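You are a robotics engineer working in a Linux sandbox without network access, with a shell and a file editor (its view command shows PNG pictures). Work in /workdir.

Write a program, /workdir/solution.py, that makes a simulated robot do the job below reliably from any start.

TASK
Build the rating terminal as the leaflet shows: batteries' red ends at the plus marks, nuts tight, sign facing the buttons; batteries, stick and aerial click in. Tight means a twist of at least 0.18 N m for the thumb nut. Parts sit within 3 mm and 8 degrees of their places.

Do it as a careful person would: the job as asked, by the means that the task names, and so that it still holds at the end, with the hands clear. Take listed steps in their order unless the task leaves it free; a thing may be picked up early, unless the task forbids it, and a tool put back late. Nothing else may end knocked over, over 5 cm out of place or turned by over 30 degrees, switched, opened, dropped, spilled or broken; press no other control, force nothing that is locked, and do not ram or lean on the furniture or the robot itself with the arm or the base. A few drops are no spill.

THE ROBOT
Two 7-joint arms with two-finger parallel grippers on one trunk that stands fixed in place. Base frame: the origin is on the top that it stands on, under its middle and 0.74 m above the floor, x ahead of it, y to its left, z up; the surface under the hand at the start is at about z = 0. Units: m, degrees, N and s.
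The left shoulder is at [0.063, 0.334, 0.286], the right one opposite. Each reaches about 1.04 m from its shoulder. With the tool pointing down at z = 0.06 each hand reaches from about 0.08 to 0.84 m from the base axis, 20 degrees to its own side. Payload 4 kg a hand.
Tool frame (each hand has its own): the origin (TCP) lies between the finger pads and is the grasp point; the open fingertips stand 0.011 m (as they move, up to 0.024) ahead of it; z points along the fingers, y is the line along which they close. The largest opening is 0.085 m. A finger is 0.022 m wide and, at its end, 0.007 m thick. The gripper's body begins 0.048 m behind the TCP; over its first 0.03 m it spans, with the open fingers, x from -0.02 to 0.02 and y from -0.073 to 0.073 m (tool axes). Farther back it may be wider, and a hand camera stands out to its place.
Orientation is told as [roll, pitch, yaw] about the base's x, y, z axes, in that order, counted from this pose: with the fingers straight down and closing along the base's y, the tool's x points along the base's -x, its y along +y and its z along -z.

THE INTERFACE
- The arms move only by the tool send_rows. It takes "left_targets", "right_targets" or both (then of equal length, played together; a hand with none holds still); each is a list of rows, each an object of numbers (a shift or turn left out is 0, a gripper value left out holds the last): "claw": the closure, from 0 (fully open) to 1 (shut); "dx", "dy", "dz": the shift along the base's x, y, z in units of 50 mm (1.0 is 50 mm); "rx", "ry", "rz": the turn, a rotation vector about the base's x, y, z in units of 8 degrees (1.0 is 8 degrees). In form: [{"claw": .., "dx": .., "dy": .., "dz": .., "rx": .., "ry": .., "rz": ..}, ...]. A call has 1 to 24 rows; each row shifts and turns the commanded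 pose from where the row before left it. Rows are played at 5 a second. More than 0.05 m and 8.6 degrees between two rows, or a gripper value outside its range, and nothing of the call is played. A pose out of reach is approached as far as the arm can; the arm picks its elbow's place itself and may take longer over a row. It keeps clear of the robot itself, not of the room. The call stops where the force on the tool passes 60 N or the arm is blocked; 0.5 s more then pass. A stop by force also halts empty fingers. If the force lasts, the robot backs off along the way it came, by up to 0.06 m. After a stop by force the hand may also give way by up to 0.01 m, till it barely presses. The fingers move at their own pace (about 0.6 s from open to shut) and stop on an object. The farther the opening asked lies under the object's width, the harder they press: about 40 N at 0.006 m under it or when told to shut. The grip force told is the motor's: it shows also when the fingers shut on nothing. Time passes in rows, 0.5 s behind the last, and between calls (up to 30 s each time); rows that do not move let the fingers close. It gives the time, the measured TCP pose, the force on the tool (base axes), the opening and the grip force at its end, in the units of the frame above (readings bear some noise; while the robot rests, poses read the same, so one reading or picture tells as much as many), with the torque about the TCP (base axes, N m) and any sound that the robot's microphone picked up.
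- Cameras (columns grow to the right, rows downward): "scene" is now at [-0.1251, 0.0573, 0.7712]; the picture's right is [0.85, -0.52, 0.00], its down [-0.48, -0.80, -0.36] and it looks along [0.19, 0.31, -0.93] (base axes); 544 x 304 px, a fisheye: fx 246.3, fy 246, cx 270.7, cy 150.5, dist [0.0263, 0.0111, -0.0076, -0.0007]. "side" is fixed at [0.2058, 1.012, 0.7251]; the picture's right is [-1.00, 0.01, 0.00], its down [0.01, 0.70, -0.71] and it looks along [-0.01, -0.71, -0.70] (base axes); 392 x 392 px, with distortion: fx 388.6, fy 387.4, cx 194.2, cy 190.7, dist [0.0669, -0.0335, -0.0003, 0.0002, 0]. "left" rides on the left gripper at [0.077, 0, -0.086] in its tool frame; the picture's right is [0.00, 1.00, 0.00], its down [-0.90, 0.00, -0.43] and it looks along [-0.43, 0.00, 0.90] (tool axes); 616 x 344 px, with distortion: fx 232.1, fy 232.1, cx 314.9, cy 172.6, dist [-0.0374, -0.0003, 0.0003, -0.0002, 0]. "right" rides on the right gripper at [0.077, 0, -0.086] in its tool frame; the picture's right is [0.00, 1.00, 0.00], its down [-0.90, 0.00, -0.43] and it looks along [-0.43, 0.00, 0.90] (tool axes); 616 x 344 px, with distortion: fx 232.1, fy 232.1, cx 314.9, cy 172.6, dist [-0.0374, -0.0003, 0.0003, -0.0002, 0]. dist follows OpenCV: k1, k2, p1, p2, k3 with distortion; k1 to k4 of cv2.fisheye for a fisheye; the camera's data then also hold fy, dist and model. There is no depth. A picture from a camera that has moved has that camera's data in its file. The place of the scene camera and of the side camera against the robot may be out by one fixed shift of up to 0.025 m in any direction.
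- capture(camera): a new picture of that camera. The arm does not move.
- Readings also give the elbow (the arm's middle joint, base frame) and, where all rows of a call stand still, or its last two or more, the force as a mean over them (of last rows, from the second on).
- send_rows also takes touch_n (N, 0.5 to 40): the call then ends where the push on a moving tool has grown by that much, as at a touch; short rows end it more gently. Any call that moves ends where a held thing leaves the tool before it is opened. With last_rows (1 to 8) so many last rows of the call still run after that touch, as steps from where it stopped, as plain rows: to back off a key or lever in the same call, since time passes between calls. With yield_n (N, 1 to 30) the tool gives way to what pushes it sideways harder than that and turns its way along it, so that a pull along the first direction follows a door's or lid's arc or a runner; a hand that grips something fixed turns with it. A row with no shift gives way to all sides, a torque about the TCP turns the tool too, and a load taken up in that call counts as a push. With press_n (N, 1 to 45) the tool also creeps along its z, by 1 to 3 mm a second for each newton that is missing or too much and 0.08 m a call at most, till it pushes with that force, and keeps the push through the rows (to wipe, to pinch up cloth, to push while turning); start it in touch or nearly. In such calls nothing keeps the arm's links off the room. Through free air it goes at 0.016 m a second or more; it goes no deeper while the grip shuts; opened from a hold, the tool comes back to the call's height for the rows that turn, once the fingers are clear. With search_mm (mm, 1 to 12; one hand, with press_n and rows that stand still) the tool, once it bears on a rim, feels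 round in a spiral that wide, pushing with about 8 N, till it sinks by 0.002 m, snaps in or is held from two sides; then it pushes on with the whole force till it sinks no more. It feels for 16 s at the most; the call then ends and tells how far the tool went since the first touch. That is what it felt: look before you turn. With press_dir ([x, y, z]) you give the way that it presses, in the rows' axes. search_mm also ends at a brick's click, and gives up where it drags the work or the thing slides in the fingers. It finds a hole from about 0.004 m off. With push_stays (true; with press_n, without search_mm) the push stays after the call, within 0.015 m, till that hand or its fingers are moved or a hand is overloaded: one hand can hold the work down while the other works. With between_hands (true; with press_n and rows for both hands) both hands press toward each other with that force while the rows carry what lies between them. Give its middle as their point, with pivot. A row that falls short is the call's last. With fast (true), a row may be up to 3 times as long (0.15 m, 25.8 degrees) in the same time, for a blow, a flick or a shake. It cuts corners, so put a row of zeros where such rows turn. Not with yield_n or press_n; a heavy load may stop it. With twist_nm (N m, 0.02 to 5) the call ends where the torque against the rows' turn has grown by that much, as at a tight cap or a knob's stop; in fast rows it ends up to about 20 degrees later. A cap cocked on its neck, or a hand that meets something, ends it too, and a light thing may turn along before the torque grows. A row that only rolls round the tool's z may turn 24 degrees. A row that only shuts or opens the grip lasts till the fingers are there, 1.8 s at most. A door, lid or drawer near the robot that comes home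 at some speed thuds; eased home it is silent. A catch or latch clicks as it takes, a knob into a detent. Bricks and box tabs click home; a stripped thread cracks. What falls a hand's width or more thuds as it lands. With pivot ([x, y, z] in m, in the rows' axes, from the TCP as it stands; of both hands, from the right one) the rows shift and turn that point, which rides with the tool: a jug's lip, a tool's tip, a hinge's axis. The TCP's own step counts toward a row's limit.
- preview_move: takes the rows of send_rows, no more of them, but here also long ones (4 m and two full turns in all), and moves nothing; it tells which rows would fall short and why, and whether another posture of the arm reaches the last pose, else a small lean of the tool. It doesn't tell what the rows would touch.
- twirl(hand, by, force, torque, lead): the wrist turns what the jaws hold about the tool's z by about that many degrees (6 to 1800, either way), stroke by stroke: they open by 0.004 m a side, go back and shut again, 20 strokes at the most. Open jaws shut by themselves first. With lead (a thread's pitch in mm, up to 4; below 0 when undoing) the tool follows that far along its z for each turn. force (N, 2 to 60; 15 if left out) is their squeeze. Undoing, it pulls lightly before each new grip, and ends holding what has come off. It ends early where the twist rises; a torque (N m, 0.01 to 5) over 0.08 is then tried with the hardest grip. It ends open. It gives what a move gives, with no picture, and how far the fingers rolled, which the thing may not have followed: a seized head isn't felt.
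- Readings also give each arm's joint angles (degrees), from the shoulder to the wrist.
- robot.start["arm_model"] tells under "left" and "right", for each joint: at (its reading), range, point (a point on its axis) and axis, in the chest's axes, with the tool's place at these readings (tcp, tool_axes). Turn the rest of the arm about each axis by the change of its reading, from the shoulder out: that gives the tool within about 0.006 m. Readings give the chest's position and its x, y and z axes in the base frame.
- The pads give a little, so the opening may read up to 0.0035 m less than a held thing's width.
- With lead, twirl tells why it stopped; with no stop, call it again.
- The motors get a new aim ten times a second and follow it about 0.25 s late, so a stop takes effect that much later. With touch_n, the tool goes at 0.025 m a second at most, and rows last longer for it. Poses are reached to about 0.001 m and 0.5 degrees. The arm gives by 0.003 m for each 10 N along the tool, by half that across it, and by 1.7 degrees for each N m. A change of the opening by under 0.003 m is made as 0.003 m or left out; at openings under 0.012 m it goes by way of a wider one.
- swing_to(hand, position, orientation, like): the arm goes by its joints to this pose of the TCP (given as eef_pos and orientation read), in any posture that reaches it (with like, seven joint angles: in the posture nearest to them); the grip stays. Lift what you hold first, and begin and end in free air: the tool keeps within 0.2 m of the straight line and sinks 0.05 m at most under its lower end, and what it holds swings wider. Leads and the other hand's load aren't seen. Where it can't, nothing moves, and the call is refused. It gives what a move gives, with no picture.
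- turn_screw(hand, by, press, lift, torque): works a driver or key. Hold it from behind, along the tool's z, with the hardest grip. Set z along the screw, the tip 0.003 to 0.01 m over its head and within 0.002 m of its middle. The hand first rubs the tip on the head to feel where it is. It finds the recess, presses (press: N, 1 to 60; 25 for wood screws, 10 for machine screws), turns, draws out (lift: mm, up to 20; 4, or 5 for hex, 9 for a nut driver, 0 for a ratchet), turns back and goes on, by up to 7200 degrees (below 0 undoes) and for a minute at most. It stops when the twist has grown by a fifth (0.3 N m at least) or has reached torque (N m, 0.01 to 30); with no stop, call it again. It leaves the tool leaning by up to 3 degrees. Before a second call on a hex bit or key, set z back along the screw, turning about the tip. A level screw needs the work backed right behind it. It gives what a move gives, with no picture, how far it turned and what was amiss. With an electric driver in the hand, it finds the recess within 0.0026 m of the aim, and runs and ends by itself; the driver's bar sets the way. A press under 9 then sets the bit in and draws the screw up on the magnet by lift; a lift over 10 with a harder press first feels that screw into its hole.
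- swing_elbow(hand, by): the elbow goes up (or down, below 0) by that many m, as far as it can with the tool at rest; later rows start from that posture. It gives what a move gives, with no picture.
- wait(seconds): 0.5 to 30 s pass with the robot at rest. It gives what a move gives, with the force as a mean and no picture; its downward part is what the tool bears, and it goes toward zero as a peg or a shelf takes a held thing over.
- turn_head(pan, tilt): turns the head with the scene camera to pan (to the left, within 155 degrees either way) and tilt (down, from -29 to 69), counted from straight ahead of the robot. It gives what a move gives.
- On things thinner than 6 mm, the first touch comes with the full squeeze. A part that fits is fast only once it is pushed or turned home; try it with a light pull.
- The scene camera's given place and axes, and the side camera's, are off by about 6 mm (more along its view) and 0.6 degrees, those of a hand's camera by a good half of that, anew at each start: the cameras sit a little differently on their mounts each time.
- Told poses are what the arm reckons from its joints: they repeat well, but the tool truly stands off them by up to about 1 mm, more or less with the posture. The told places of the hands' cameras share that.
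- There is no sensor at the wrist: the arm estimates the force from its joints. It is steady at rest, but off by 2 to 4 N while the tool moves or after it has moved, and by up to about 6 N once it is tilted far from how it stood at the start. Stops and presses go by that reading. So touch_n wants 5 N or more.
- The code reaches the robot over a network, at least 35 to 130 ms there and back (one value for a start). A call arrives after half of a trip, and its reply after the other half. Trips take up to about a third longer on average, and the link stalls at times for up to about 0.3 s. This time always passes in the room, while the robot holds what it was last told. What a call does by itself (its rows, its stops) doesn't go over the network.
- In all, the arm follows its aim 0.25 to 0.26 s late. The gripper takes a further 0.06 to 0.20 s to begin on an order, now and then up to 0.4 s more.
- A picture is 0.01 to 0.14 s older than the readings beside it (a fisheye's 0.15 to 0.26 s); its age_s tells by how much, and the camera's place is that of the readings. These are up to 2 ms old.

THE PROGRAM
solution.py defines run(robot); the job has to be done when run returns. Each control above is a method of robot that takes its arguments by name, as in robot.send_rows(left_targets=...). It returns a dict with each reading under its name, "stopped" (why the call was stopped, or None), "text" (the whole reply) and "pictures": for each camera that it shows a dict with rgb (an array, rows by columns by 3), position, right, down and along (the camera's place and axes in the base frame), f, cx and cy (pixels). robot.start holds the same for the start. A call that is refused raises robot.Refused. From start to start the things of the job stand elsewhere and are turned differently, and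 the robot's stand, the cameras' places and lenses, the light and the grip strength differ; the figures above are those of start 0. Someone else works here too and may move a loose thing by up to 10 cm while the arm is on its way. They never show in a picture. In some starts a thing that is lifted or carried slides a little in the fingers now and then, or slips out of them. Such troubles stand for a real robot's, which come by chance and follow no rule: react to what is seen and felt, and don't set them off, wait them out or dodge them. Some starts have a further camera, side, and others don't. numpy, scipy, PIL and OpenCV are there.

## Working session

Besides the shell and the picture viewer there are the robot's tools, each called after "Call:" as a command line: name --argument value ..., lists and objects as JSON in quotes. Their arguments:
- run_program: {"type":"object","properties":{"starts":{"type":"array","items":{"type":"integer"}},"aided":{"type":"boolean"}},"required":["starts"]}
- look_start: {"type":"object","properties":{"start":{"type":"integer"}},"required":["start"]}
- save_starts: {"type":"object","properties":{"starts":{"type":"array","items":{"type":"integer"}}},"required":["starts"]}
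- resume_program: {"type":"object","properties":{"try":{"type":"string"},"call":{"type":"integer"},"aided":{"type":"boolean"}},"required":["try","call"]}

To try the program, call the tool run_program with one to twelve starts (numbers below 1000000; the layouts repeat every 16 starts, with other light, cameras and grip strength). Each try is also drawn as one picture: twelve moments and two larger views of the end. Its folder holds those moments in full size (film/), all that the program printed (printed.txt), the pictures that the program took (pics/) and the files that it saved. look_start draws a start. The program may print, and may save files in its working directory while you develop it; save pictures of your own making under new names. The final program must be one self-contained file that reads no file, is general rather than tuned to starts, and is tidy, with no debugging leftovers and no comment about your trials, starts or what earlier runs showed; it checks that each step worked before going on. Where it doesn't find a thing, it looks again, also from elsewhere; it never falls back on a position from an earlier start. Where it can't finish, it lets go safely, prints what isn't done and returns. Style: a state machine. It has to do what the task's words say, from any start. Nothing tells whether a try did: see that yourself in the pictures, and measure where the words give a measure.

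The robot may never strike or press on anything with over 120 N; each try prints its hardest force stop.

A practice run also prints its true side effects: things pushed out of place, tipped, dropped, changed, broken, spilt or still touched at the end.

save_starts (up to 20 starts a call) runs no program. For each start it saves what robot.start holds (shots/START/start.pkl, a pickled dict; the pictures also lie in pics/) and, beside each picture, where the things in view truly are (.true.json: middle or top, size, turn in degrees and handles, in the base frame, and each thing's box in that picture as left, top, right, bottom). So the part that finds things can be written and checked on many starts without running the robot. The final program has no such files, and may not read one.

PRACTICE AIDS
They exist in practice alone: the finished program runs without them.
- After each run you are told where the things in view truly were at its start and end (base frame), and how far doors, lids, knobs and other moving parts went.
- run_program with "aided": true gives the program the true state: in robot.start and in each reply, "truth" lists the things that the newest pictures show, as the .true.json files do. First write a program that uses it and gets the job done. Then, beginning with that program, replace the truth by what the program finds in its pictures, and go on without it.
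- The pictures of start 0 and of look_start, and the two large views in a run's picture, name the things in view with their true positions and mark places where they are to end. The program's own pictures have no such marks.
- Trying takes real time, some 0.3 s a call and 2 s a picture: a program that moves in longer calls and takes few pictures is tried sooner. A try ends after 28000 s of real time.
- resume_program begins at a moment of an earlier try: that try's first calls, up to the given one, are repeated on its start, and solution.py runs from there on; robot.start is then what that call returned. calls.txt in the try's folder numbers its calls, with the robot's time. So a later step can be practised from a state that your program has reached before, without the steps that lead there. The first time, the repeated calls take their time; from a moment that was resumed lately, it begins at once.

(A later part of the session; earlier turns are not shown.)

```bash
cd /workdir; ls; wc -l src/*.py; cat src/35_parts.py
```

```text
dev
pics
runs
shots
solution.py
src
start0
truthlib.py
v
    15 src/00_head.py
   337 src/10_geometry.py
   127 src/15_models.py
   301 src/20_vision.py
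   383 src/25_finding.py
   346 src/30_arm.py
   272 src/35_parts.py
   728 src/40_job.py
  2509 total


# --------------------------------------------------------------------------- the parts and how to hold them

HOVER = 0.055
ROUND = [turn(EZ, degrees) for degrees in range(0, 360, 15)]
PITCHES = (0, -15, 15, -30, 30, -45, 45)

Hold = collections.namedtuple("Hold", "tool width cost frail", defaults=[False])  # a frail hold is no good for pushing
Grasp = collections.namedtuple("Grasp", "tool spin opening cost")
Move = collections.namedtuple("Move", "arm hold pick place goal cost")


@dataclasses.dataclass
class Kind:
    """What is known of a sort of part."""

    finder: object
    holds: list
    spins: list  # the turns that leave it as it was
    rests: list  # the attitudes in which it may be put down on the way
    depth: float  # how far it goes down from the rim of its seat
    entered: float = 3.5 * MM  # it has found its way in when it stands less than this above its seat
    clicks: bool = False
    screws: bool = False
    perches: tuple = ()  # the heights above its seat at which it may come to rest among things of its own colour
    in_hand: bool = False  # its only hold is the one that it was measured to be in


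def holds(point, width, depths, azimuths=(0,), side=0, pitches=PITCHES, cost=0.0):
    """Tool poses in a part's frame that grip it at point, coming from above or turned by `side` about the closing axis.

    The fingers' foremost corner passes the point by one of the depths, and sideways by 3 at least; sizes are in mm.
    """
    found = []
    for azimuth, pitch, (rank, depth) in itertools.product(azimuths, pitches, enumerate(depths)):
        lean = np.sign(pitch)
        corner = pointing(np.multiply(point, MM), azimuth, side) @ shift(-lean * max(3, 11 - 0.3 * abs(pitch)) * MM, 0, depth * MM)
        tool = corner @ turn(EY, pitch) @ shift(lean * 11 * MM, 0, -fingertip(width * MM))
        found.append(Hold(tool, width * MM, cost + 0.8 * rank + (pitch / 45) ** 2))
    return found


def crosswise(heights, width, depths, azimuths=(0,), pitches=(0, -45, 45)):
    """The holds that suit a part while it lies: square to its length at one of the heights, or aslant to stand it up."""
    return [hold._replace(frail=True) for (rank, z), side in itertools.product(enumerate(heights), SIDES)
            for hold in holds((0, 0, z), width, depths, azimuths, 90 * side, pitches, 2 + rank)]


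def endwise(shape, depths, cost, spins=ROUND[:1], pitches=(0,)):
    """The holds that close on the two ends of a part, with the fingers in the middle or to one side."""
    return [hold._replace(tool=frame(None, shape.middle) @ spin @ turn(EX, 90) @ hold.tool)
            for spin, aside in itertools.product(spins, (0, -1, 1))
            for hold in holds((7 * aside, 0, 0), (shape.hi - shape.lo)[2] / MM, depths, (0, 180), 0, pitches, cost + abs(aside))]


def all_ways(attitude):
    return [spin @ attitude for spin in ROUND[::2]]


def button_kind(paint):
    finder = Small(button_shape(paint), [(EX, 0, 1, 7), (EX, 0, 0.97), (EX, 14, 0.92), (EX, 27, 0.95), (EX, 101, 0.92), (EX, 180, 0.92)])
    grips = holds((0, 0, 19), 28, (7, 3)) + holds((0, 0, 8.5), 34.4, (6,), side=180, cost=1)
    return Kind(finder, grips, ROUND, ROUND[:1] + all_ways(turn(EX, 101)), 7 * MM)


LAID, ON_EDGE = (all_ways(turn(axis, 90)) + all_ways(turn(axis, -90)) for axis in (EX, EY))
STICK_HOME, AERIAL_HOME, SIGN_HOME = shift(-0.09, 0.075, 0.004), shift(0.09, 0.075, 0.012), shift(0, 0.085, 0.012)
TRAY_FINDER = Flat(TRAY, "grey", [0], slack((6, 6, 0.3), (0.1, 0.1, 3)),
                   contents=[(STICK, STICK_HOME), (AERIAL, AERIAL_HOME), (SIGN, SIGN_HOME)])
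CASE_FINDER = Flat(CASE, "grey", [0], slack((6, 6, 0.3), (0.1, 0.1, 3)))
BOARD_KIND = Kind(Flat(BOARD, "green", [0.014, 0], slack((6, 6, 2), (2, 1, 3)), BUTTON_PITCH * MM),
                  [hold for azimuth in range(0, 180, 30) for hold in holds((0, 0, 8), 17.8, [3.5], [azimuth], cost=abs(azimuth - 90) / 45)],
                  ROUND[::12], ROUND[:12:2], 9.6 * MM)
PLATE_KIND = Kind(Flat(PLATE, "white", [0.014, PLATE_SEAT * MM, 0], slack((6, 6, 2), (3, 3, 3))),
                  holds((0, BLOCK_Y, 13), 18, [6.5], (0, 180)), ROUND[:1], ROUND[::2], 18 * MM)
BATTERY_KIND = Kind(Small(BATTERY, [(EX, 90, 1), (EX, 73, 0.95), (EX, 107, 0.95), (EX, 0, 0.94), (EX, 180, 0.94)]),
                    holds((0, 0, 0), 14, (5.5, 3.5), side=90) + holds((0, 0, 0), 14, (5.5, 3.5), side=-90)
                    + endwise(BATTERY, (5.5, 0, -3.5), 4, pitches=(0, -30, 30)),
                    ROUND, LAID[:12], 7 * MM, 4.8 * MM, clicks=True, perches=(0, 3 * MM, 6 * MM))
NUT_KIND = Kind(Small(NUT, [(EX, 0, 1), (EX, 20, 0.94), (EX, 90, 0.95), (EX, 180, 0.92)]),
                holds((0, 0, 0), 25.6, (5, 2)) + crosswise([2.4], 25.6, [7]) + endwise(NUT, [5], 2)
                + holds((0, 0, 2.4), 25.6, [2.5], side=180, cost=1),
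                ROUND, ROUND[:1] + LAID[:12], 10 * MM, 8.1 * MM, screws=True)
STICK_KIND = Kind(Marked(STICK, [(EX, 0, 1, 8), (EX, 0, 0.95), (EX, 90, 0.94), (EY, 90, 0.94), (EX, 180, 0.9)], stick_plug),
                  holds((0, 0, 32), 8.6, (12, 7), (0, 180)) + holds((0, 0, 32), 17.4, (12, 3), (90, 270), cost=0.5)
                  + crosswise([29, 14, 38], 8.6, [6], (0, 180)) + crosswise([29, 14, 38], 17.4, [3], (90, 270))
                  + endwise(STICK, [3], 4, ROUND[::6]), ROUND[:1], ROUND[::2] + LAID + ON_EDGE, 7.2 * MM, 5.9 * MM, clicks=True)
AERIAL_KIND = Kind(Small(AERIAL, [(EX, 0, 1), (EX, 91, 0.95), (EX, 75, 0.9), (EX, 105, 0.9)]),
                   holds((0, 0, 21), 12.6, (9, 4.5)) + crosswise([22, 6, 38], 12.6, [5]) + endwise(AERIAL, [4], 5),
                   ROUND, ROUND[:1] + LAID[:12], 7 * MM, 4.5 * MM, clicks=True)
SIGN_KIND = Kind(Marked(SIGN, [(EX, 0, 1, 15), (EX, 0, 0.92), (EY, 90, 0.92), (EX, 90, 0.94), (EX, 70, 0.9), (EX, 20, 0.9)], sign_print),
                 holds((0, 0, 63), 4, [12], (0, 180)) + crosswise([38, 58, 18], 70, (8, 1.6), (90, 270))
                 + endwise(SIGN, (8, 1.6), 3, ROUND[::12], (0, 45))
                 + crosswise([38], 70, [1.6], (90, 270), (-25, 25)) + endwise(SIGN, [1.6], 3, ROUND[::12], (-25, 25))
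                 + [hold for side, z in itertools.product(SIDES, (55, 20))
                    for hold in holds((side * 20, 0, z), 4, [12], (0, 180), -90 * side, (-45, 0, 45), 2)],
                 ROUND[:1], LAID + ON_EDGE, 14 * MM, 8 * MM)


class Thing:
    """Something on the table. A part also has its seat in the case's frame, and a guide to find the seat by."""

    def __init__(self, name, finder, kind=None, guide=None, seat=None, home=None):
        self.name, self.finder, self.shape = name, finder, finder.shape
        self.kind, self.guide, self.seat, self.home = kind, guide, seat, home
        self.pose = self.last_seen = None
        self.fitted, self.inspected, self.tries, self.searches = False, False, 0, 0

    @property
    def centre(self):
        return carry(self.pose, self.shape.middle)

    @property
    def whim(self):
        """How much chance may add to the cost of its grasps, so that one that has failed is not taken again and again."""
        return min(0.7 * self.tries, 7)

    def lose(self):
        """Marks it as something that has to be looked for, around where it was."""
        self.last_seen, self.pose, self.fitted = self.centre, None, False


def part(name, kind, guide, x, y, z, attitude=np.eye(4), home=None):
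    return Thing(name, kind.finder, kind, guide, shift(x * MM, y * MM, z * MM) @ attitude, home)


def parts_list(case):
    """The parts in the leaflet's order."""
    board = part("switch board", BOARD_KIND, case, 0, BUTTON_Y, RAILS)
    plate = part("face plate", PLATE_KIND, case, 0, 0, PLATE_SEAT)
    top = PLATE_SEAT + PLATE_TOP
    return ([part("battery", BATTERY_KIND, case, x, BAY_Y, 19, turn(EY, 90)) for x in BAYS] + [board]
            + [part(f"{colour} button", button_kind(PAINTS[colour]), board, (k - 2) * BUTTON_PITCH, BUTTON_Y, RAILS + 5)
               for k, colour in enumerate(BUTTON_COLOURS)] + [plate]
            + [part("thumb nut", NUT_KIND, plate, side * STUD_X, STUD_Y, top + 7) for side in SIDES]
            + [part("memory stick", STICK_KIND, plate, -SOCKET_X, BLOCK_Y, top + 5.2, home=STICK_HOME),
               part("aerial", AERIAL_KIND, plate, SOCKET_X, BLOCK_Y, top + 4, home=AERIAL_HOME),
               part("sign", SIGN_KIND, plate, 0, BLOCK_Y, top + 2, home=SIGN_HOME)])


def lies_flat(shape, pose):
    """Whether a part lies so flat that the fingertips have to reach below it or skim its support."""
    return np.ptp(carry(pose, shape.corners)[:, 2]) < 8 * MM


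def unhandiness(arm, points):
    """For each point: how far it lies outside the region in which an arm's upright hand is well at ease."""
    own, other, parked = (lengths((points - spot)[..., :2]) for spot in (arm.shoulder, arm.other.shoulder, arm.other.parking[:3, 3]))
    return np.maximum(np.max([0.31 - own, own - 0.65, 0.22 - other, 0.28 - parked], 0), 0)


def backed(tool, height):
    """The tool's pose drawn up by height, along the faces of its pads."""
    return moved(tool, height * unit(EZ - tool[2, 1] * tool[:3, 1]))


class Grasps:
    """The best grasp of a part at one pose, for each arm and hold. At its seat the hand should stand more upright."""

    def __init__(self, kind, pose, arms, bodies, whim, at_seat=False):
        self.kind, self.pose, self.bodies = kind, pose, bodies
        self.tools = pose @ np.array(kind.spins)[None] @ np.array([hold.tool for hold in kind.holds])[:, None]
        tools = self.tools.reshape(-1, 4, 4)
        lifted = tools + (shift(0, 0, HOVER) - np.eye(4))
        tilt, lean = np.degrees(np.arccos(np.clip(-tools[:, 2, 2], -1, 1))), np.degrees(np.arcsin(np.abs(tools[:, 2, 1]).clip(0, 1)))
        steepest = 7 if at_seat and kind.screws else 58.5
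        awkward = np.where((tilt < steepest) & (lean < 16), (2.5 if at_seat else 1) * (tilt / 30) ** 2 + (lean / 8) ** 2, np.inf)
        awkward += np.repeat([15 * (hold.frail and at_seat and kind.clicks) for hold in kind.holds], len(kind.spins))
        self.least, self.settled = {}, {}
        for arm in arms:
            turned, balks = (arm.postures(tools)[2] / 180) ** 2, arm.balks(tools)
            costs = awkward + 2 * arm.strain(tools) + arm.strain(lifted) + arm.crowded(tools) + 0.5 * turned
            costs += whim * np.random.random(len(tools)) + np.where(at_seat | kind.in_hand | (balks < 3), 3 * balks, np.inf)
            self.least[arm] = costs.reshape(self.tools.shape[:2])

    def crowding(self, tool, width, opening):
        """What it costs that the hand comes near other things on its way down."""
        wide, shut = hand_balls(round(opening, 4)), hand_balls(round(width + 0.6 * MM, 4))
        itself = [(self.kind.finder.shape, self.pose)]
        if not self.kind.in_hand and clearance([backed(tool, h) for h in (0, 0.01, 0.025)], wide, itself, MM) < 0:
            return np.inf
        nearest = min(clearance([tool], balls, self.bodies, MM) for balls in (wide, shut))
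        if nearest < -3 * MM:
            return np.inf
        room = clearance([backed(tool, h) for h in (0.004, 0.014, 0.03, HOVER)], wide, self.bodies, 5 * MM)
        return np.inf if room < -3 * MM else (4 + 3 * (0.5 - nearest / MM)) * (nearest < 0.5 * MM) + ((5 - room / MM) / 2.5) ** 2

    def best(self, arm, index):
        if (arm, index) not in self.settled:
            width, costs = self.kind.holds[index].width, self.least[arm][index]
            best = Grasp(None, None, None, np.inf)
            for k, (margin, extra) in itertools.product(np.argsort(costs), ((12 * MM, 0), (6 * MM, 0.7))):
                if costs[k] + extra < best.cost:
                    tool, opening = self.tools[index, k], min(width + margin, FULL_OPENING)
                    cost = costs[k] + extra + self.crowding(tool, width, opening)
                    if cost < best.cost:
                        best = Grasp(tool, self.kind.spins[k], opening, cost)
            self.settled[arm, index] = best
        return self.settled[arm, index]


def best_move(source, target, limit=np.inf):
    """The cheapest way to take a part in one grip from the source (None: it is in the hand) to the target, or None."""
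    ends = [target] + [source] * (source is not None)
    options = [(hold.cost + sum(end.least[arm][index].min() for end in ends), arm, index, hold)
               for arm in target.least for index, hold in enumerate(target.kind.holds)]
    move = None
    for bound, arm, index, hold in sorted(options, key=lambda option: option[0]):
        if bound >= limit:
            break
        grasps = [end.best(arm, index) for end in ends]
        cost = hold.cost + sum(grasp.cost for grasp in grasps)
        if cost < limit:
            move, limit = Move(arm, hold, grasps[-1], grasps[0], target.pose, cost), cost
    return move


def drags(start, bodies, suits):
    """Poses that suit the case and that it can be dragged to without nearing the bodies, the nearest first."""
    def gaps(pose):
        return np.array([shape.gap(carry(inverse(T) @ pose, FOOTPRINT)).min() for shape, T in bodies])

    allowed, steps = np.minimum(0.015, gaps(start) - MM), np.arange(-12, 13) * 0.011
    for x, y, yaw in sorted(itertools.product(steps, steps, (0, -13, 13, -26, 26, -45, 45, -70, 70)),
                            key=lambda drag: (np.hypot(*drag[:2]) / 0.05) ** 3 + abs(drag[2] / 30) ** 3):
        goal = moved(start @ turn(EZ, yaw), (x, y, 0))
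        if suits(goal) and all((gaps(pose) > allowed).all() for pose in between(start, goal, 0.01, 4)[::-1]):
            yield goal


def ways_out(shape, pose, arms, bodies, whim):
    """Ways to draw a part into the open, the best first: an arm, the pose of its shut fingers on the part's top, and a step."""
    def merit(step):
        room = sum(clearance([shift(*step * share)], halo, bodies, 5 * MM) for share in (0.5, 1))
        return room - 0.1 * min(unhandiness(arm, top + step) for arm in arms) + whim * np.random.random() * MM

    skin = shape.balls(6 * MM)
    skin[:, :3] = carry(pose, skin[:, :3])
    bottom, top = skin[:, 2].min(), np.r_[carry(pose, shape.middle)[:2], skin[:, 2].max()]
    halo = skin * (1, 1, 0, 0) + (0, 0, bottom + 0.025, 0.02)
    bearings = bearing_of(pose[:3, 2]) + np.arange(0, 360, 15)
    steps = sorted((far * compass(bearing) for far in (0.04, 0.07) for bearing in bearings), key=merit, reverse=True)
    for give, step in itertools.product((0.6 * MM, 2 * MM), steps):
        course = np.array([shift(*step * share) for share in np.linspace(0, 1, 8)])
        if clearance(course[1:], skin[skin[:, 2] > bottom + 3 * MM], bodies, 0) > -give:
            for pitches, lead, arm in itertools.product(([0], (-25, 25)), (0, 3, 6), arms):
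                tools = np.array([hold.tool for hold in holds(top / MM + lead * unit(step), 0, [0], bearings, 0, pitches)])
                costs = 3 * arm.strain(tools) + arm.strain(course[-1] @ shift(0, 0, HOVER) @ tools) + arm.crowded(tools)
                for k in np.argsort(costs)[:np.sum(costs < 3)]:
                    if clearance(course @ tools[k], hand_balls(0), bodies, MM) > 0:
                        yield arm, tools[k], step


def resting_places(shape, rests, arms, bodies, table, near):
    """For each of a part's rests: poses on the bare table with room around them, near a point and between the arms."""
    plan = GRID[::3, ::3]
    for_one, for_both = np.sort([unhandiness(arm, plan) for arm in arms], axis=0)
    eye = np.array([0.3, 0.1, 30.0])
    bare = (cast(bodies, eye, unit(plan.reshape(-1, 3) - eye))[2] < 0).reshape(plan.shape[:2]) & table[::3, ::3]
    room = cv2.distanceTransform(np.pad(bare & (plan[..., 0] > 0.05), 1).astype(np.uint8), cv2.DIST_L2, 5)[1:-1, 1:-1] * 3 * CELL
    for attitude in rests:
        outline = carry(attitude, shape.corners - shape.middle)
        footprint = np.zeros((31, 31), np.uint8)
        cv2.fillConvexPoly(footprint, cv2.convexHull(np.round(outline[:, 1::-1] / (3 * CELL) + 15).astype(np.int32)), 1)
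        margin = cv2.erode(room, footprint)
        fitness = np.where(margin > 0.02, 3 * np.minimum(margin, 0.07), -np.inf)
        for wish, unhandy in ((near, for_one), ((0.33, 0.0), for_one), ((0.3, 0.3), for_one), ((0.33, 0.1), 2 * for_both)):
            merit = fitness - 4 * unhandy - lengths(plan[..., :2] - wish[:2])
            if merit.max() > -np.inf:
                spot = plan[np.unravel_index(merit.argmax(), merit.shape)]
                yield moved(attitude, spot - carry(attitude, shape.middle) - outline[:, 2].min() * EZ)
```

```bash
cd /workdir; cat dev/st.py; cat dev/mk.sh; cat dev/ed.py; cat dev/pl.sh
```

```text
# load a saved state offline:  job=load('runs/012_start0', 74)
import glob,sys,os
_cwd=os.getcwd(); os.makedirs('/tmp/st',exist_ok=True); os.chdir('/tmp/st'); __name__='dev'
for f in sorted(glob.glob('/workdir/src/*.py'))+['/workdir/dev/harness.py']: exec(compile(open(f).read(),f,'exec'))
os.chdir('/workdir'); sys.path.insert(0,'dev'); from mont import mont
import json
fit=_fit
def load(run,n,name=''):
    job=_load(sorted(glob.glob(f'{sorted(glob.glob("runs/"+run+"*"))[0]}/states/{n:04d}_{name}*'))[-1],None)[0]
    for a,b in zip(job.things[2:],parts_list(job.case)): a.kind,a.finder,a.shape,a.home=b.kind,b.finder,b.shape,b.home; a.seat[:3,3]=b.seat[:3,3]
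    return job
def picfile(run,n):
    d=sorted(glob.glob("runs/"+run+"*"))[0]; caps=[int(l.split()[0]) for l in open(d+'/calls.txt') if 'capture' in l]
    fs=sorted((f for f in glob.glob(d+'/pics/*.png') if not os.path.basename(f).startswith('000_')),key=lambda f:int(os.path.basename(f).split('_')[0]))
    return fs[caps.index(n)-len(caps)]
def pic(run,n,job,w=None):
    f=picfile(run,n); p=json.load(open(f[:-3]+'json')); p['rgb']=cv2.imread(f)[:,:,::-1].copy()
    a=job.left if 'left' in f else job.right; v=View(p,a.mount,a.width if w is None else w,a.offset); return v
def overlay(v,items,others=(),s=3,size=None,centre=None):
    im=cv2.resize(np.clip(v.rgb,0,255).astype(np.uint8)[:,:,::-1],None,fx=s,fy=s,interpolation=cv2.INTER_CUBIC).copy()
    for (sh,T),col in zip(items,[(255,0,255),(0,255,0),(255,255,0),(0,255,255)]*9):
        e=Edges(v,sh,T,[b for b in list(others)+list(items) if b[1] is not T]+v.hiding)
        for p in v.project(carry(T,e.points)): cv2.circle(im,tuple(np.round((p*s+(s-1)/2)*8).astype(int)),7,col,-1,cv2.LINE_AA,3)
    if size:
        c=v.project(carry(items[0][1],items[0][0].middle) if centre is None else centre)*s; im=cv2.getRectSubPix(im,(size*s,size*s),(float(round(c[0])),float(round(c[1]))))
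    return im
def mload(i,pat='*choose*',k=0): return _load(sorted(glob.glob(f'/tmp/mock{i}/states/{pat}'))[k],None)[0]
def top(job,extra=(),s=700):
    im=np.full((int(.8*s),int(1.3*s),3),255,np.uint8); P=lambda p:np.round(np.c_[(0.85-p[:,1])*s,(0.7-p[:,0])*s]).astype(np.int32)
    for (sh,T),col in [(b,(0,0,0)) for b in job.bodies()+job.rest]+[(b,(0,0,255)) for b in extra]:
        if sh is WALL: continue
        for so in (sh.solids if sh is TRUNK else [None]):
            cv2.polylines(im,[cv2.convexHull(P(carry(T,so.corners() if so else sh.corners)))],True,col,1,cv2.LINE_AA)
        if sh is CASE:
            for p in P(carry(T,[(-.113,.036,0),(.113,.036,0)])): cv2.circle(im,tuple(map(int,p)),4,col,-1)
    return im
def calviews(run,side):
    d=sorted(glob.glob("runs/"+run+"*"))[0]; S=sorted(glob.glob(d+'/states/*')); a=int(os.path.basename([s for s in S if 'calibrate' in s][-1])[:4]); b=int(os.path.basename([s for s in S if 'find_parts' in s][-1])[:4])
    job=load(run,a,'calibrate'); caps=[int(l.split()[0]) for l in open(d+'/calls.txt') if 'capture' in l and a<int(l.split()[0])<=b and side in picfile(run,int(l.split()[0]))]
    return job,[pic(run,n,job,w) for n,w in zip(caps,(.085,.03,.06,.015))]
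def state(run,name,k=0): return load(run,int(os.path.basename(sorted(glob.glob(f'{sorted(glob.glob("runs/"+run+"*"))[0]}/states/*{name}*'))[k])[:4]),name)
exec(open('/workdir/dev/data.py').read().split('def truth')[0].split('\n',99)[0]) if 0 else None
def true_things(i):
    out=[]
    for f in sorted(glob.glob(f'/workdir/shots/{i%16}/pics/*true.json')):
        j=json.load(open(f))
        for t in (j if isinstance(j,list) else j['things']):
            if not any(u['name']==t['name'] and u['centre']==t['centre'] for u in out): out.append(t)
    return out
def true_tray(i):
    t=[t for t in true_things(i) if 'sign' in t['name']][0]; return level(*t['centre'][:2],0,t['yaw'])@shift(0,-.085,0)
#!/bin/bash
# usage: mk.sh [RESUME path] [STOP expr] [VERBOSE]
cd /workdir; cat src/[0-4]*.py dev/harness.py > solution.py
R=${1:+$(realpath $1)}
echo "RESUME='$R'; VERBOSE=${3:-0}; STOP=lambda job,state: ${2:-False}; DROP=lambda job: ${DROP:-False}; ONLY=${ONLY:-()}" >> solution.py
[ -n "$EXTRA" ] && cat $EXTRA >> solution.py
python -m py_compile solution.py && rm -rf __pycache__
import glob
def sub(p,a,b):
    p=glob.glob('/workdir/src/'+p+'*')[0] if '/' not in p else p
    s=open(p).read(); assert s.count(a)>=1,(p,a); open(p,'w').write(s.replace(a,b))
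def cut(p,a,b,new=''):
    f=glob.glob('/workdir/src/'+p+'*')[0]; s=open(f).read(); i=s.index(a); j=s.index(b,i); open(f,'w').write(s[:i]+new+s[j:])
#!/bin/bash
cd /workdir; export OMP_NUM_THREADS=1 OPENBLAS_NUM_THREADS=1; python dev/pl.py 0 2 $1 > /tmp/o0 2>&1 & python dev/pl.py 1 2 $1 > /tmp/o1 2>&1; wait; cut -c1-${W:-170} /tmp/o0 /tmp/o1
```

```bash
cd /workdir; cat src/40_job.py | head -420
```

```text
# --------------------------------------------------------------------------- the job

FAR_END = 0.69  # a wall may stand this far ahead of the robot
PATIENCE = 20  # setbacks allowed for one part
DETOUR = 7.0  # what putting a part down on the way costs, in the measure of a grasp's cost
ASKEW = slack((1.2, 0.4, 2), (1, 2, 2))  # how far a part may sit from where the fingers took it
SETTLED = slack((2, 2, 2), (2, 2, 3))
THREAD_TURNS, THREAD_PITCH, TIGHT = 6, 1.0, 0.18  # turns, mm a turn, N m


class Job:
    """The state machine: each state is a method that does one step and gives the next state."""

    def __init__(self, robot):
        self.robot = robot
        readings = dict(robot.start)
        self.left, self.right = self.arms = [Arm(robot, readings, side) for side in ("left", "right")]
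        self.left.other, self.right.other = self.right, self.left
        self.case, self.tray = Thing("case", CASE_FINDER), Thing("tray", TRAY_FINDER)
        self.parts = parts_list(self.case)
        self.board, self.plate = (thing for thing in self.parts if isinstance(thing.finder, Flat))
        self.sign = self.parts[-1]
        self.things = [self.tray, self.case] + self.parts
        self.table = np.ones(GRID.shape[:2], bool)
        self.right_end = min(-0.39, self.right.pose[1, 3] - 0.085, self.right.read("elbow")[1] - 0.06)
        self.set_parking()
        self.leaflet, self.rest = None, []
        self.views, self.arm, self.failed = [], self.right, None
        self.part = self.move = self.goal = self.held = None
        self.misfits = 0

    # ---- what is where

    @property
    def furniture(self):
        walls = [(WALL, shift(0, self.right_end, 0)), (WALL, level(FAR_END, 0, 0, 90))]
        return [(TRUNK, np.eye(4))] + walls + ([] if self.leaflet is None else [(LEAFLET, self.leaflet)])

    def bodies(self, *without):
        return self.furniture + [(thing.shape, thing.pose) for thing in self.things if thing.pose is not None and thing not in without]

    def seat(self, thing):
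        return self.case.pose @ thing.seat

    def set_case(self, pose):
        self.case.pose = level(*pose[:2, 3], 0, yaw_of(pose))
        for thing in self.parts:
            if thing.fitted:
                thing.pose = self.seat(thing)

    def see_table(self):
        """Moves the wall on the right back as far as the latest views show the table."""
        right_end, left_end = table_ends(Evidence(self.views, self.furniture[:1]))
        self.right_end = min(self.right_end, right_end)
        self.set_parking()
        self.table = (GRID[..., 1] > self.right_end + 0.01) & (GRID[..., 1] < left_end - 0.01) & (GRID[..., 0] > 0)

    def on_seat(self, thing):
        """Whether a part that is not yet fitted stands in or on its seat."""
        offset = thing.centre - carry(self.seat(thing), thing.shape.middle)
        return length(offset[:2]) < 4 * MM and offset[2] < thing.kind.depth + 2 * MM

    def unfastened(self):
        """The small parts that only rest in their seats and have not been inspected since they were fitted."""
        return [thing for thing in self.parts if thing.fitted and isinstance(thing.finder, Small)
                and not (thing.inspected or thing.kind.clicks or thing.kind.screws)]

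    def accept(self, thing):
        thing.fitted, thing.inspected, thing.pose, self.failed = True, False, self.seat(thing), None
        return self.choose

    def look(self):
        view = self.arm.look()
        view.side, view.in_the_way = self.arm.side, self.arm.other.bodies
        return view

    def evidence(self, thing):
        """What the latest views show of a thing."""
        perches = thing.kind.perches if thing.kind else ()
        return Evidence(self.views, self.bodies(thing), [moved(self.seat(thing), height * EZ) for height in perches])

    def search(self, thing, where):
        """Looks for a thing in the latest views: at its place in the tray, if it has one, and then anywhere."""
        if not self.views:
            return None
        evidence = self.evidence(thing)
        if thing.home is not None and self.tray.pose is not None:
            home = self.tray.pose @ thing.home
            pose, merit = thing.finder.confirm(evidence.around(carry(home, thing.shape.middle)), [(home, 1)])
            if merit > 0.35:
                return pose
        return thing.finder.find(evidence, where)

    def find_large(self, *things):
        """Looks for the things afresh, one after the other."""
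        for thing in things:
            thing.pose = None
        for thing in things:
            thing.pose = self.search(thing, self.table)

    def relocate(self, thing):
        """Finds a loose part again in the latest views, where it was or near there."""
        thing.last_seen = thing.centre
        thing.pose = thing.finder.near(self.evidence(thing), thing.pose)
        if thing.pose is None:
            thing.pose = self.search(thing, self.table & (lengths(GRID[..., :2] - thing.last_seen[:2]) < 0.14 + thing.shape.reach))

    def refind(self):
        self.relocate(self.part)
        if self.part.pose is None:
            raise Setback(f"the {self.part.name} is no longer where it was")

    def spare_room(self, pose):
        """How much room a hand has to spare for turning the present nut, with the case at this pose."""
        stud = shift(*(pose @ self.part.seat)[:2, 3], 0)
        spans = np.array([arm.postures([pointing(stud[:3, 3] + z * EZ, 0) for z in (0.068, 0.068 + HOVER)])[0] for arm in self.arms])
        reach = np.minimum(spans - 0.245, 0.722 - spans).min(1).max()
        return reach if reach < 0 else clearance([stud], TURNING_HAND, self.furniture, reach)

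    def holding(self):
        width = self.move.hold.width
        return width - 2.4 * MM < self.arm.width < width + 7 * MM

    def check_hold(self):
        if not self.holding():
            raise Setback(f"the {self.part.name} is not in the hand")

    def see_held(self, view, leeway, close=False):
        """Measures how the part sits in the fingers. Close over its seat, whose edges mislead, it only follows small shifts."""
        self.check_hold()
        pinch = view.tool @ shift(0, 0, fingertip(self.arm.width) - 6 * MM)
        shape = HELD_STICK if self.part.shape is STICK else self.part.shape
        others, expected = self.bodies(self.part), view.tool @ self.held
        if close:
            pose, quality = fit([view], shape, expected, others, leeway / 2, (3, 3, 2, 2, 1.5), pinch)
        else:
            pose, quality = trace_held(view, shape, expected, others, leeway, pinch)
        if quality > 0.45:
            self.held = inverse(view.tool) @ pose

    def in_place(self, thing):
        """Whether the latest views show a part at its seat. The face plate hides the case, so it is given more leeway."""
        seat, leeway, others = self.seat(thing), 6 * MM, self.bodies(thing)
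        if thing is not self.plate:
            seat, leeway = self.see_case(self.views, thing.guide, self.bodies(thing.guide)) @ thing.seat, 2.8 * MM
        pose, quality = refit(self.views, thing.shape, seat, others, SETTLED)
        if isinstance(thing.finder, Small):
            quality += 0.1 + 0.25 * max(Evidence([view], others).cover(thing.shape, pose)[0] for view in self.views)
        if thing is self.sign and sign_print(Evidence(self.views, others), pose) < 1.2:
            return False
        meant = carry(seat, thing.shape.corners)
        misses = (carry(pose, thing.shape.corners) - meant)[meant[:, 2] < meant[:, 2].min() + 0.025]
        near = lengths(misses[:, :2]).max() < leeway and np.abs(misses[:, 2]).max() < 2.8 * MM and apart(pose, seat)[1] < 7
        return near and quality > 0.58

    def checked(self, thing):
        """Whether the latest views, or else closer ones, show a part at its seat."""
        if self.views and self.in_place(thing):
            return True
        self.look_closely(thing)
        return bool(self.views) and self.in_place(thing)

    def see_case(self, views, guide, others):
        """Measures where the case is, by the guide; gives its pose as these views have it."""
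        shape = CLOSE_CASE if guide is self.case else guide.shape
        pose, quality = refit(views, shape, guide.pose, others, slack((3, 3, 0.5), (0.2, 0.2, 1.5)))
        if quality < (0.4 if apart(pose, guide.pose)[0] < 6 * MM else 0.72):
            raise Astray("the case is not where it was")
        pose = pose if guide is self.case else pose @ inverse(guide.seat)
        self.set_case(pose)
        return pose

    # ---- moving about

    def set_parking(self):
        self.left.parking = pointing((0.24, 0.66, 0.33), 240)
        self.right.parking = pointing((0.46, max(-0.36, self.right_end + 0.26), 0.33), 190)

    def park(self, arm):
        self.arm = arm
        if apart(arm.aim, arm.parking)[0] > 0.02:
            self.go(arm.parking)

    def use(self, arm):
        """Makes an arm the one at work, and takes the other out of its way."""
        self.park(arm.other)
        self.arm = arm

    def go(self, goal, onward=()):
        """Takes the hand to the goal with what it holds."""
        load, carried = np.zeros((0, 4)), []
        if self.held is not None:
            load, carried = self.part.shape.balls(12 * MM), [self.part]
            load[:, :3] = carry(self.held, load[:, :3])
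        arm, bodies = self.arm, self.bodies(*carried) + self.arm.other.bodies
        try:
            arm.travel(goal, bodies, load, onward)
        except NoWay:
            if np.abs(arm.read("joint angles"))[[2, 4]].max() < 60:
                raise
            arm.untangle(arm.parking)
            arm.travel(goal, bodies, load, onward)

    def go_to_any(self, poses):
        """Takes the hand to the first of the poses that it reaches with ease; tells whether there was one."""
        strains, balls = self.arm.strain(poses), hand_balls(round(self.arm.width, 3))
        easiest = (poses[k] for k in np.argsort(strains.round(1), kind="stable") if strains[k] < np.inf)
        for pose in itertools.islice((pose for pose in easiest if clearance([pose], balls, self.bodies(), 0.02) >= 0.02), 4):
            with contextlib.suppress(NoWay):
                self.go(pose)
                return True
        return False

    def view_from(self, point, far, bearing):
        """A picture of a point, with the hand about that far from it and turned by about bearing from the arm's line."""
        away = unit((point - self.arm.shoulder) * (1, 1, 0))
        yaw = bearing_of(away) + 180 + bearing
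        poses = [moved(pointing(point, yaw + turned, pitch) @ shift(0.02, 0, -far - more), out * away)
                 for turned in (0, 30, -30) for more in (0, 0.04) for pitch in (0, -15, 15) for out in (0, -0.05, 0.05, -0.1, 0.1)]
        return [self.look()] if self.go_to_any(poses) else []

    def view_face(self, point, normal):
        """A picture of an upright face from above and in front of it."""
        poses = [pointing(point + out * normal + up * EZ, bearing_of(-normal) + turned, pitch) @ shift(*-NOMINAL_MOUNT[:3, 3])
                 for out, up in ((0.11, 0.19), (0.14, 0.25), (0.08, 0.19)) for pitch in (0, 15) for turned in (60, -60, 90, -90)]
        return [self.look()] if self.go_to_any(poses) else []

    def use_handiest(self, point):
        """Puts to work the arm that is most at ease at a point."""
        poses = [pointing(point, yaw) for yaw in range(0, 360, 45)]
        self.use(min(self.arms, key=lambda arm: min(arm.strain(poses).min(), 9) + 0.5 * (arm is not self.arm)))

    def look_over(self, point, far):
        """Two pictures of a point from different sides."""
        if self.held is None:
            self.use_handiest(point + far * EZ)
        twist = np.random.uniform(-30, 30)
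        self.views = [view for bearing in (-45, 45) for view in self.view_from(point, far, bearing + twist)]
        for view in self.views:
            view.in_the_way = view.in_the_way + ([] if self.held is None else [(self.part.shape, view.tool @ self.held)])

    def look_closely(self, thing):
        """Two close pictures of a part; of the sign, unless it lies, one of each face."""
        if thing is not self.sign or abs(thing.pose[2, 1]) > 0.7:
            return self.look_over(thing.centre, 0.13)
        self.views = []
        for normal in (side * unit(thing.pose[:3, 1] * (1, 1, 0)) for side in SIDES):
            self.use_handiest(thing.centre + 0.08 * normal + 0.1 * EZ)
            self.views += self.view_face(thing.centre, normal)

    def look_everywhere(self, stray):
        """Pictures of the whole table from both hands; the places they are taken from stray by up to that much."""
        self.views = []
        for arm, places in ((self.right, [(0.33, 0.06), (0.2, -0.02), (0.33, -0.12), (0.38, -0.34)]),
                            (self.left, [(0.33, 0.66), (0.33, 0.45), (0.33, 0.24), (0.18, 0.16)])):
            self.use(arm)
            arm.grip(FULL_OPENING)
            for place in places:
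                if arm is self.right and self.part is None:
                    self.see_table()
                x, y = np.array(place) + np.random.uniform(-stray, stray, 2)
                spot, yaw = (x, max(y, self.right_end + 0.26), 0.3), 180 + np.random.uniform(-stray, stray) * 700
                if self.go_to_any([pointing(spot, yaw, pitch) for pitch in (12, 0, 25)][:3 if stray else 1]):
                    self.views.append(self.look())

    def placing(self, height):
        """The tool's pose that has the held part that high above its goal."""
        return moved(self.goal @ self.move.place.spin @ inverse(self.held), height * EZ)

    def short(self):
        """How far the held part stands above its goal."""
        return self.arm.pose[2, 3] - self.placing(0)[2, 3]

    def resting_places(self, rests):
        return resting_places(self.part.shape, rests, self.arms, self.bodies(self.part) + self.rest, self.table, self.part.centre)

    def plan(self):
        """The part's next move: to its seat, or to a place from where that is easier, at once or by tipping it over."""
        thing = self.part
        bodies, whim = self.bodies(thing), thing.whim
        kind, arms, source = thing.kind, self.arms, None
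        if self.held is None:
            source = Grasps(kind, thing.pose, arms, bodies, whim, self.on_seat(thing))
        else:
            hold = self.move.hold._replace(tool=inverse(self.held), cost=0)
            kind, arms = dataclasses.replace(kind, holds=[hold], in_hand=True), [self.arm]
        move = best_move(source, Grasps(kind, self.seat(thing), arms, bodies, whim, True)) if self.misfits < 3 else None
        limit = np.inf if move is None else move.cost - DETOUR
        places = list(self.resting_places(kind.rests)) if limit > 1 else []
        target = Grasps(thing.kind, self.seat(thing), self.arms, bodies, whim, True)
        tipped = (Grasps(thing.kind, pose, self.arms, bodies, whim) for pose in places if abs(pose[2, :3] @ thing.pose[2, :3]) < 0.7)
        goals = [(DETOUR + last.cost, stage) for stage in tipped if (last := best_move(stage, target, limit - DETOUR))]
        goals = [(0, target)] + sorted(goals, key=lambda goal: goal[0])[:24]
        for pose in places:
            first = best_move(source, Grasps(kind, moved(pose, 0.01 * lies_flat(thing.shape, pose) * EZ), arms, bodies, whim), limit)
            if first is not None:
                stage, onward = Grasps(thing.kind, pose, self.arms, bodies, whim), 120 - angle(pose[:3, 2], thing.pose[:3, 2]) / 3
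                for extra, goal in goals:
                    second = best_move(stage, goal, min(onward, limit - first.cost) - extra)
                    onward = extra + second.cost if second else onward
                if first.cost + onward < limit:
                    move, limit = first, first.cost + onward
        if move is None and self.held is not None:
            places = self.resting_places(all_ways(frame(thing.pose[:3, :3])))
            move = next(filter(None, (best_move(None, Grasps(kind, moved(pose, 0.01 * EZ), arms, bodies, whim)) for pose in places)), None)
        if move is None:
            raise NoGrasp(f"no grasp takes the {thing.name} further")
        return move

    def plan_drag(self):
        """The move of the face plate that takes the case to where the present nut can be turned."""
        plate, whim = self.plate, self.part.whim
        others = self.bodies(self.case, *(thing for thing in self.parts if thing.fitted))
        source = Grasps(PLATE_KIND, plate.pose, self.arms, others, whim)
        for room in (0.02, 0.012):
            for goal in itertools.islice(drags(self.case.pose, others + self.rest, lambda pose: self.spare_room(pose) > room), 20):
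                move = best_move(source, Grasps(PLATE_KIND, goal @ plate.seat, self.arms, others, whim), 8)
                if move is not None:
                    return move
        raise Setback("there is no room to turn the thumb nut")

    def reach_for(self, tool, name):
        """Takes the open fingers down around a thing from above."""
        self.go(backed(tool, HOVER), [tool])
        self.arm.line(backed(tool, 0.035))
        if self.arm.feel(tool, 5 * MM, 9) and apart(self.arm.pose, tool)[0] > 2 * MM:
            raise Setback(f"the fingers met something on the way to the {name}")

    # ---- the states: getting to know the table

    def rise(self):
        for arm in self.arms:
            x, _, z = arm.pose[:3, 3]
            arm.line(moved(arm.aim, (min(0, 0.42 - x), 0, 0.34 - z)), 0.045)
        return self.survey

    def survey(self):
        """Finds the table's ends, the large things and the leaflet."""
        self.look_everywhere(0.05 * bool(self.case.tries))
        self.see_table()
        self.find_large(self.tray, self.case, self.board, self.plate)
        if self.leaflet is None:
            self.leaflet = find_leaflet(Evidence(self.views, self.bodies()), self.table)
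        if self.case.pose is None:
            raise Setback("the case was not found")
        return self.calibrate

    def calibrate(self):
        """Finds how each camera sits on its hand, from views of the case all round."""
        for arm in self.arms:
            self.use(arm)
            views = []
            for bearing, opening in ((-120, 0.085), (-40, 0.03), (40, 0.06), (120, 0.015)):
                arm.grip(opening)
                views += self.view_from(self.case.pose[:3, 3], 0.14, bearing)
            if len(views) < 2:
                raise Setback("the case could not be viewed")
            arm.mount, pose, quality = calibrate(views, CASE, self.case.pose, self.furniture)
            if quality < 0.6:
                raise Setback(f"the {arm.side} camera's place was not found")
            if arm is self.left:
                self.set_case(pose)
            arm.offset = arm.offset + self.case.pose[:3, 3] - pose[:3, 3]
            for view in self.views + views:
                if view.side == arm.side:
                    view.mount, view.offset = arm.mount, arm.offset
        self.read_marks(views)
        return self.find_parts

    def read_marks(self, views):
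        """Turns each battery's seat so that its red end lies at the bay's plus mark."""
        spots = np.array([(x, y, 0) for x in range(-3, 4) for y in range(-3, 4)]) * MM
        for battery in self.parts[:len(BAYS)]:
            redness = 0
            for side, view in itertools.product(SIDES, views):
                pixels = view.project(carry(self.case.pose, spots + (battery.seat[0, 3] + side * MARK_X * MM, MARK_Y * MM, FLOOR * MM)))
                colours = view.sample(pixels[None])[0]
                redness += side * np.clip(colours[:, 0] - colours[:, 1], 0, None) @ view.inside(pixels, 1)
            battery.seat = frame(turn(EY, np.copysign(90, redness))[:3, :3], battery.seat[:3, 3])

    def find_parts(self):
        """Finds everything else in the survey's views, now that the cameras' places are known."""
        if self.leaflet is not None:
            self.leaflet = trace_leaflet(self.views, self.leaflet, self.furniture[:1])
        self.find_large(self.tray, self.board, self.plate)
        for thing in (self.tray, self.board, self.plate):
            if thing.pose is None and self.case.tries < 3:
                raise Setback(f"the {thing.name} was not found")
        if self.board.pose is not None and self.plate.pose is not None:
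            self.rest = [(PLATE_REST, self.board.pose @ turn(EZ, 180 * ((inverse(self.board.pose) @ self.plate.pose)[1, 3] < 0)))]
        for thing in sorted(self.parts, key=lambda thing: (thing.home is None, "button" not in thing.name)):
            if thing.pose is None:
                thing.pose = self.search(thing, self.table)
            if thing.pose is None and thing.home is not None and self.tray.pose is not None:
                thing.last_seen = carry(self.tray.pose @ thing.home, thing.shape.middle)
        return self.choose

    # ---- the states: one part after the other

    def choose(self):
        self.part = next((thing for thing in self.parts if not thing.fitted), None)
        self.misfits = 0
        if self.part is None:
            return self.inspect if self.unfastened() else self.finish
        if self.part.tries > PATIENCE:
            return self.finish
        if self.part.kind.screws and self.spare_room(self.case.pose) < min(4 + 2 * self.part.tries, 10) * MM:
            return self.drag_case
        if self.part is self.plate and self.unfastened():
            return self.inspect
        return self.seek if self.part.pose is None else self.approach

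    def drag_case(self):
        """Drags the case by the block on its face plate to where a hand can stand upright over the next stud."""
        plate, (arm, hold, grasp, _, goal, _) = self.plate, self.plan_drag()
        self.part.tries += 1
        self.use(arm)
        arm.grip(grasp.opening)
```

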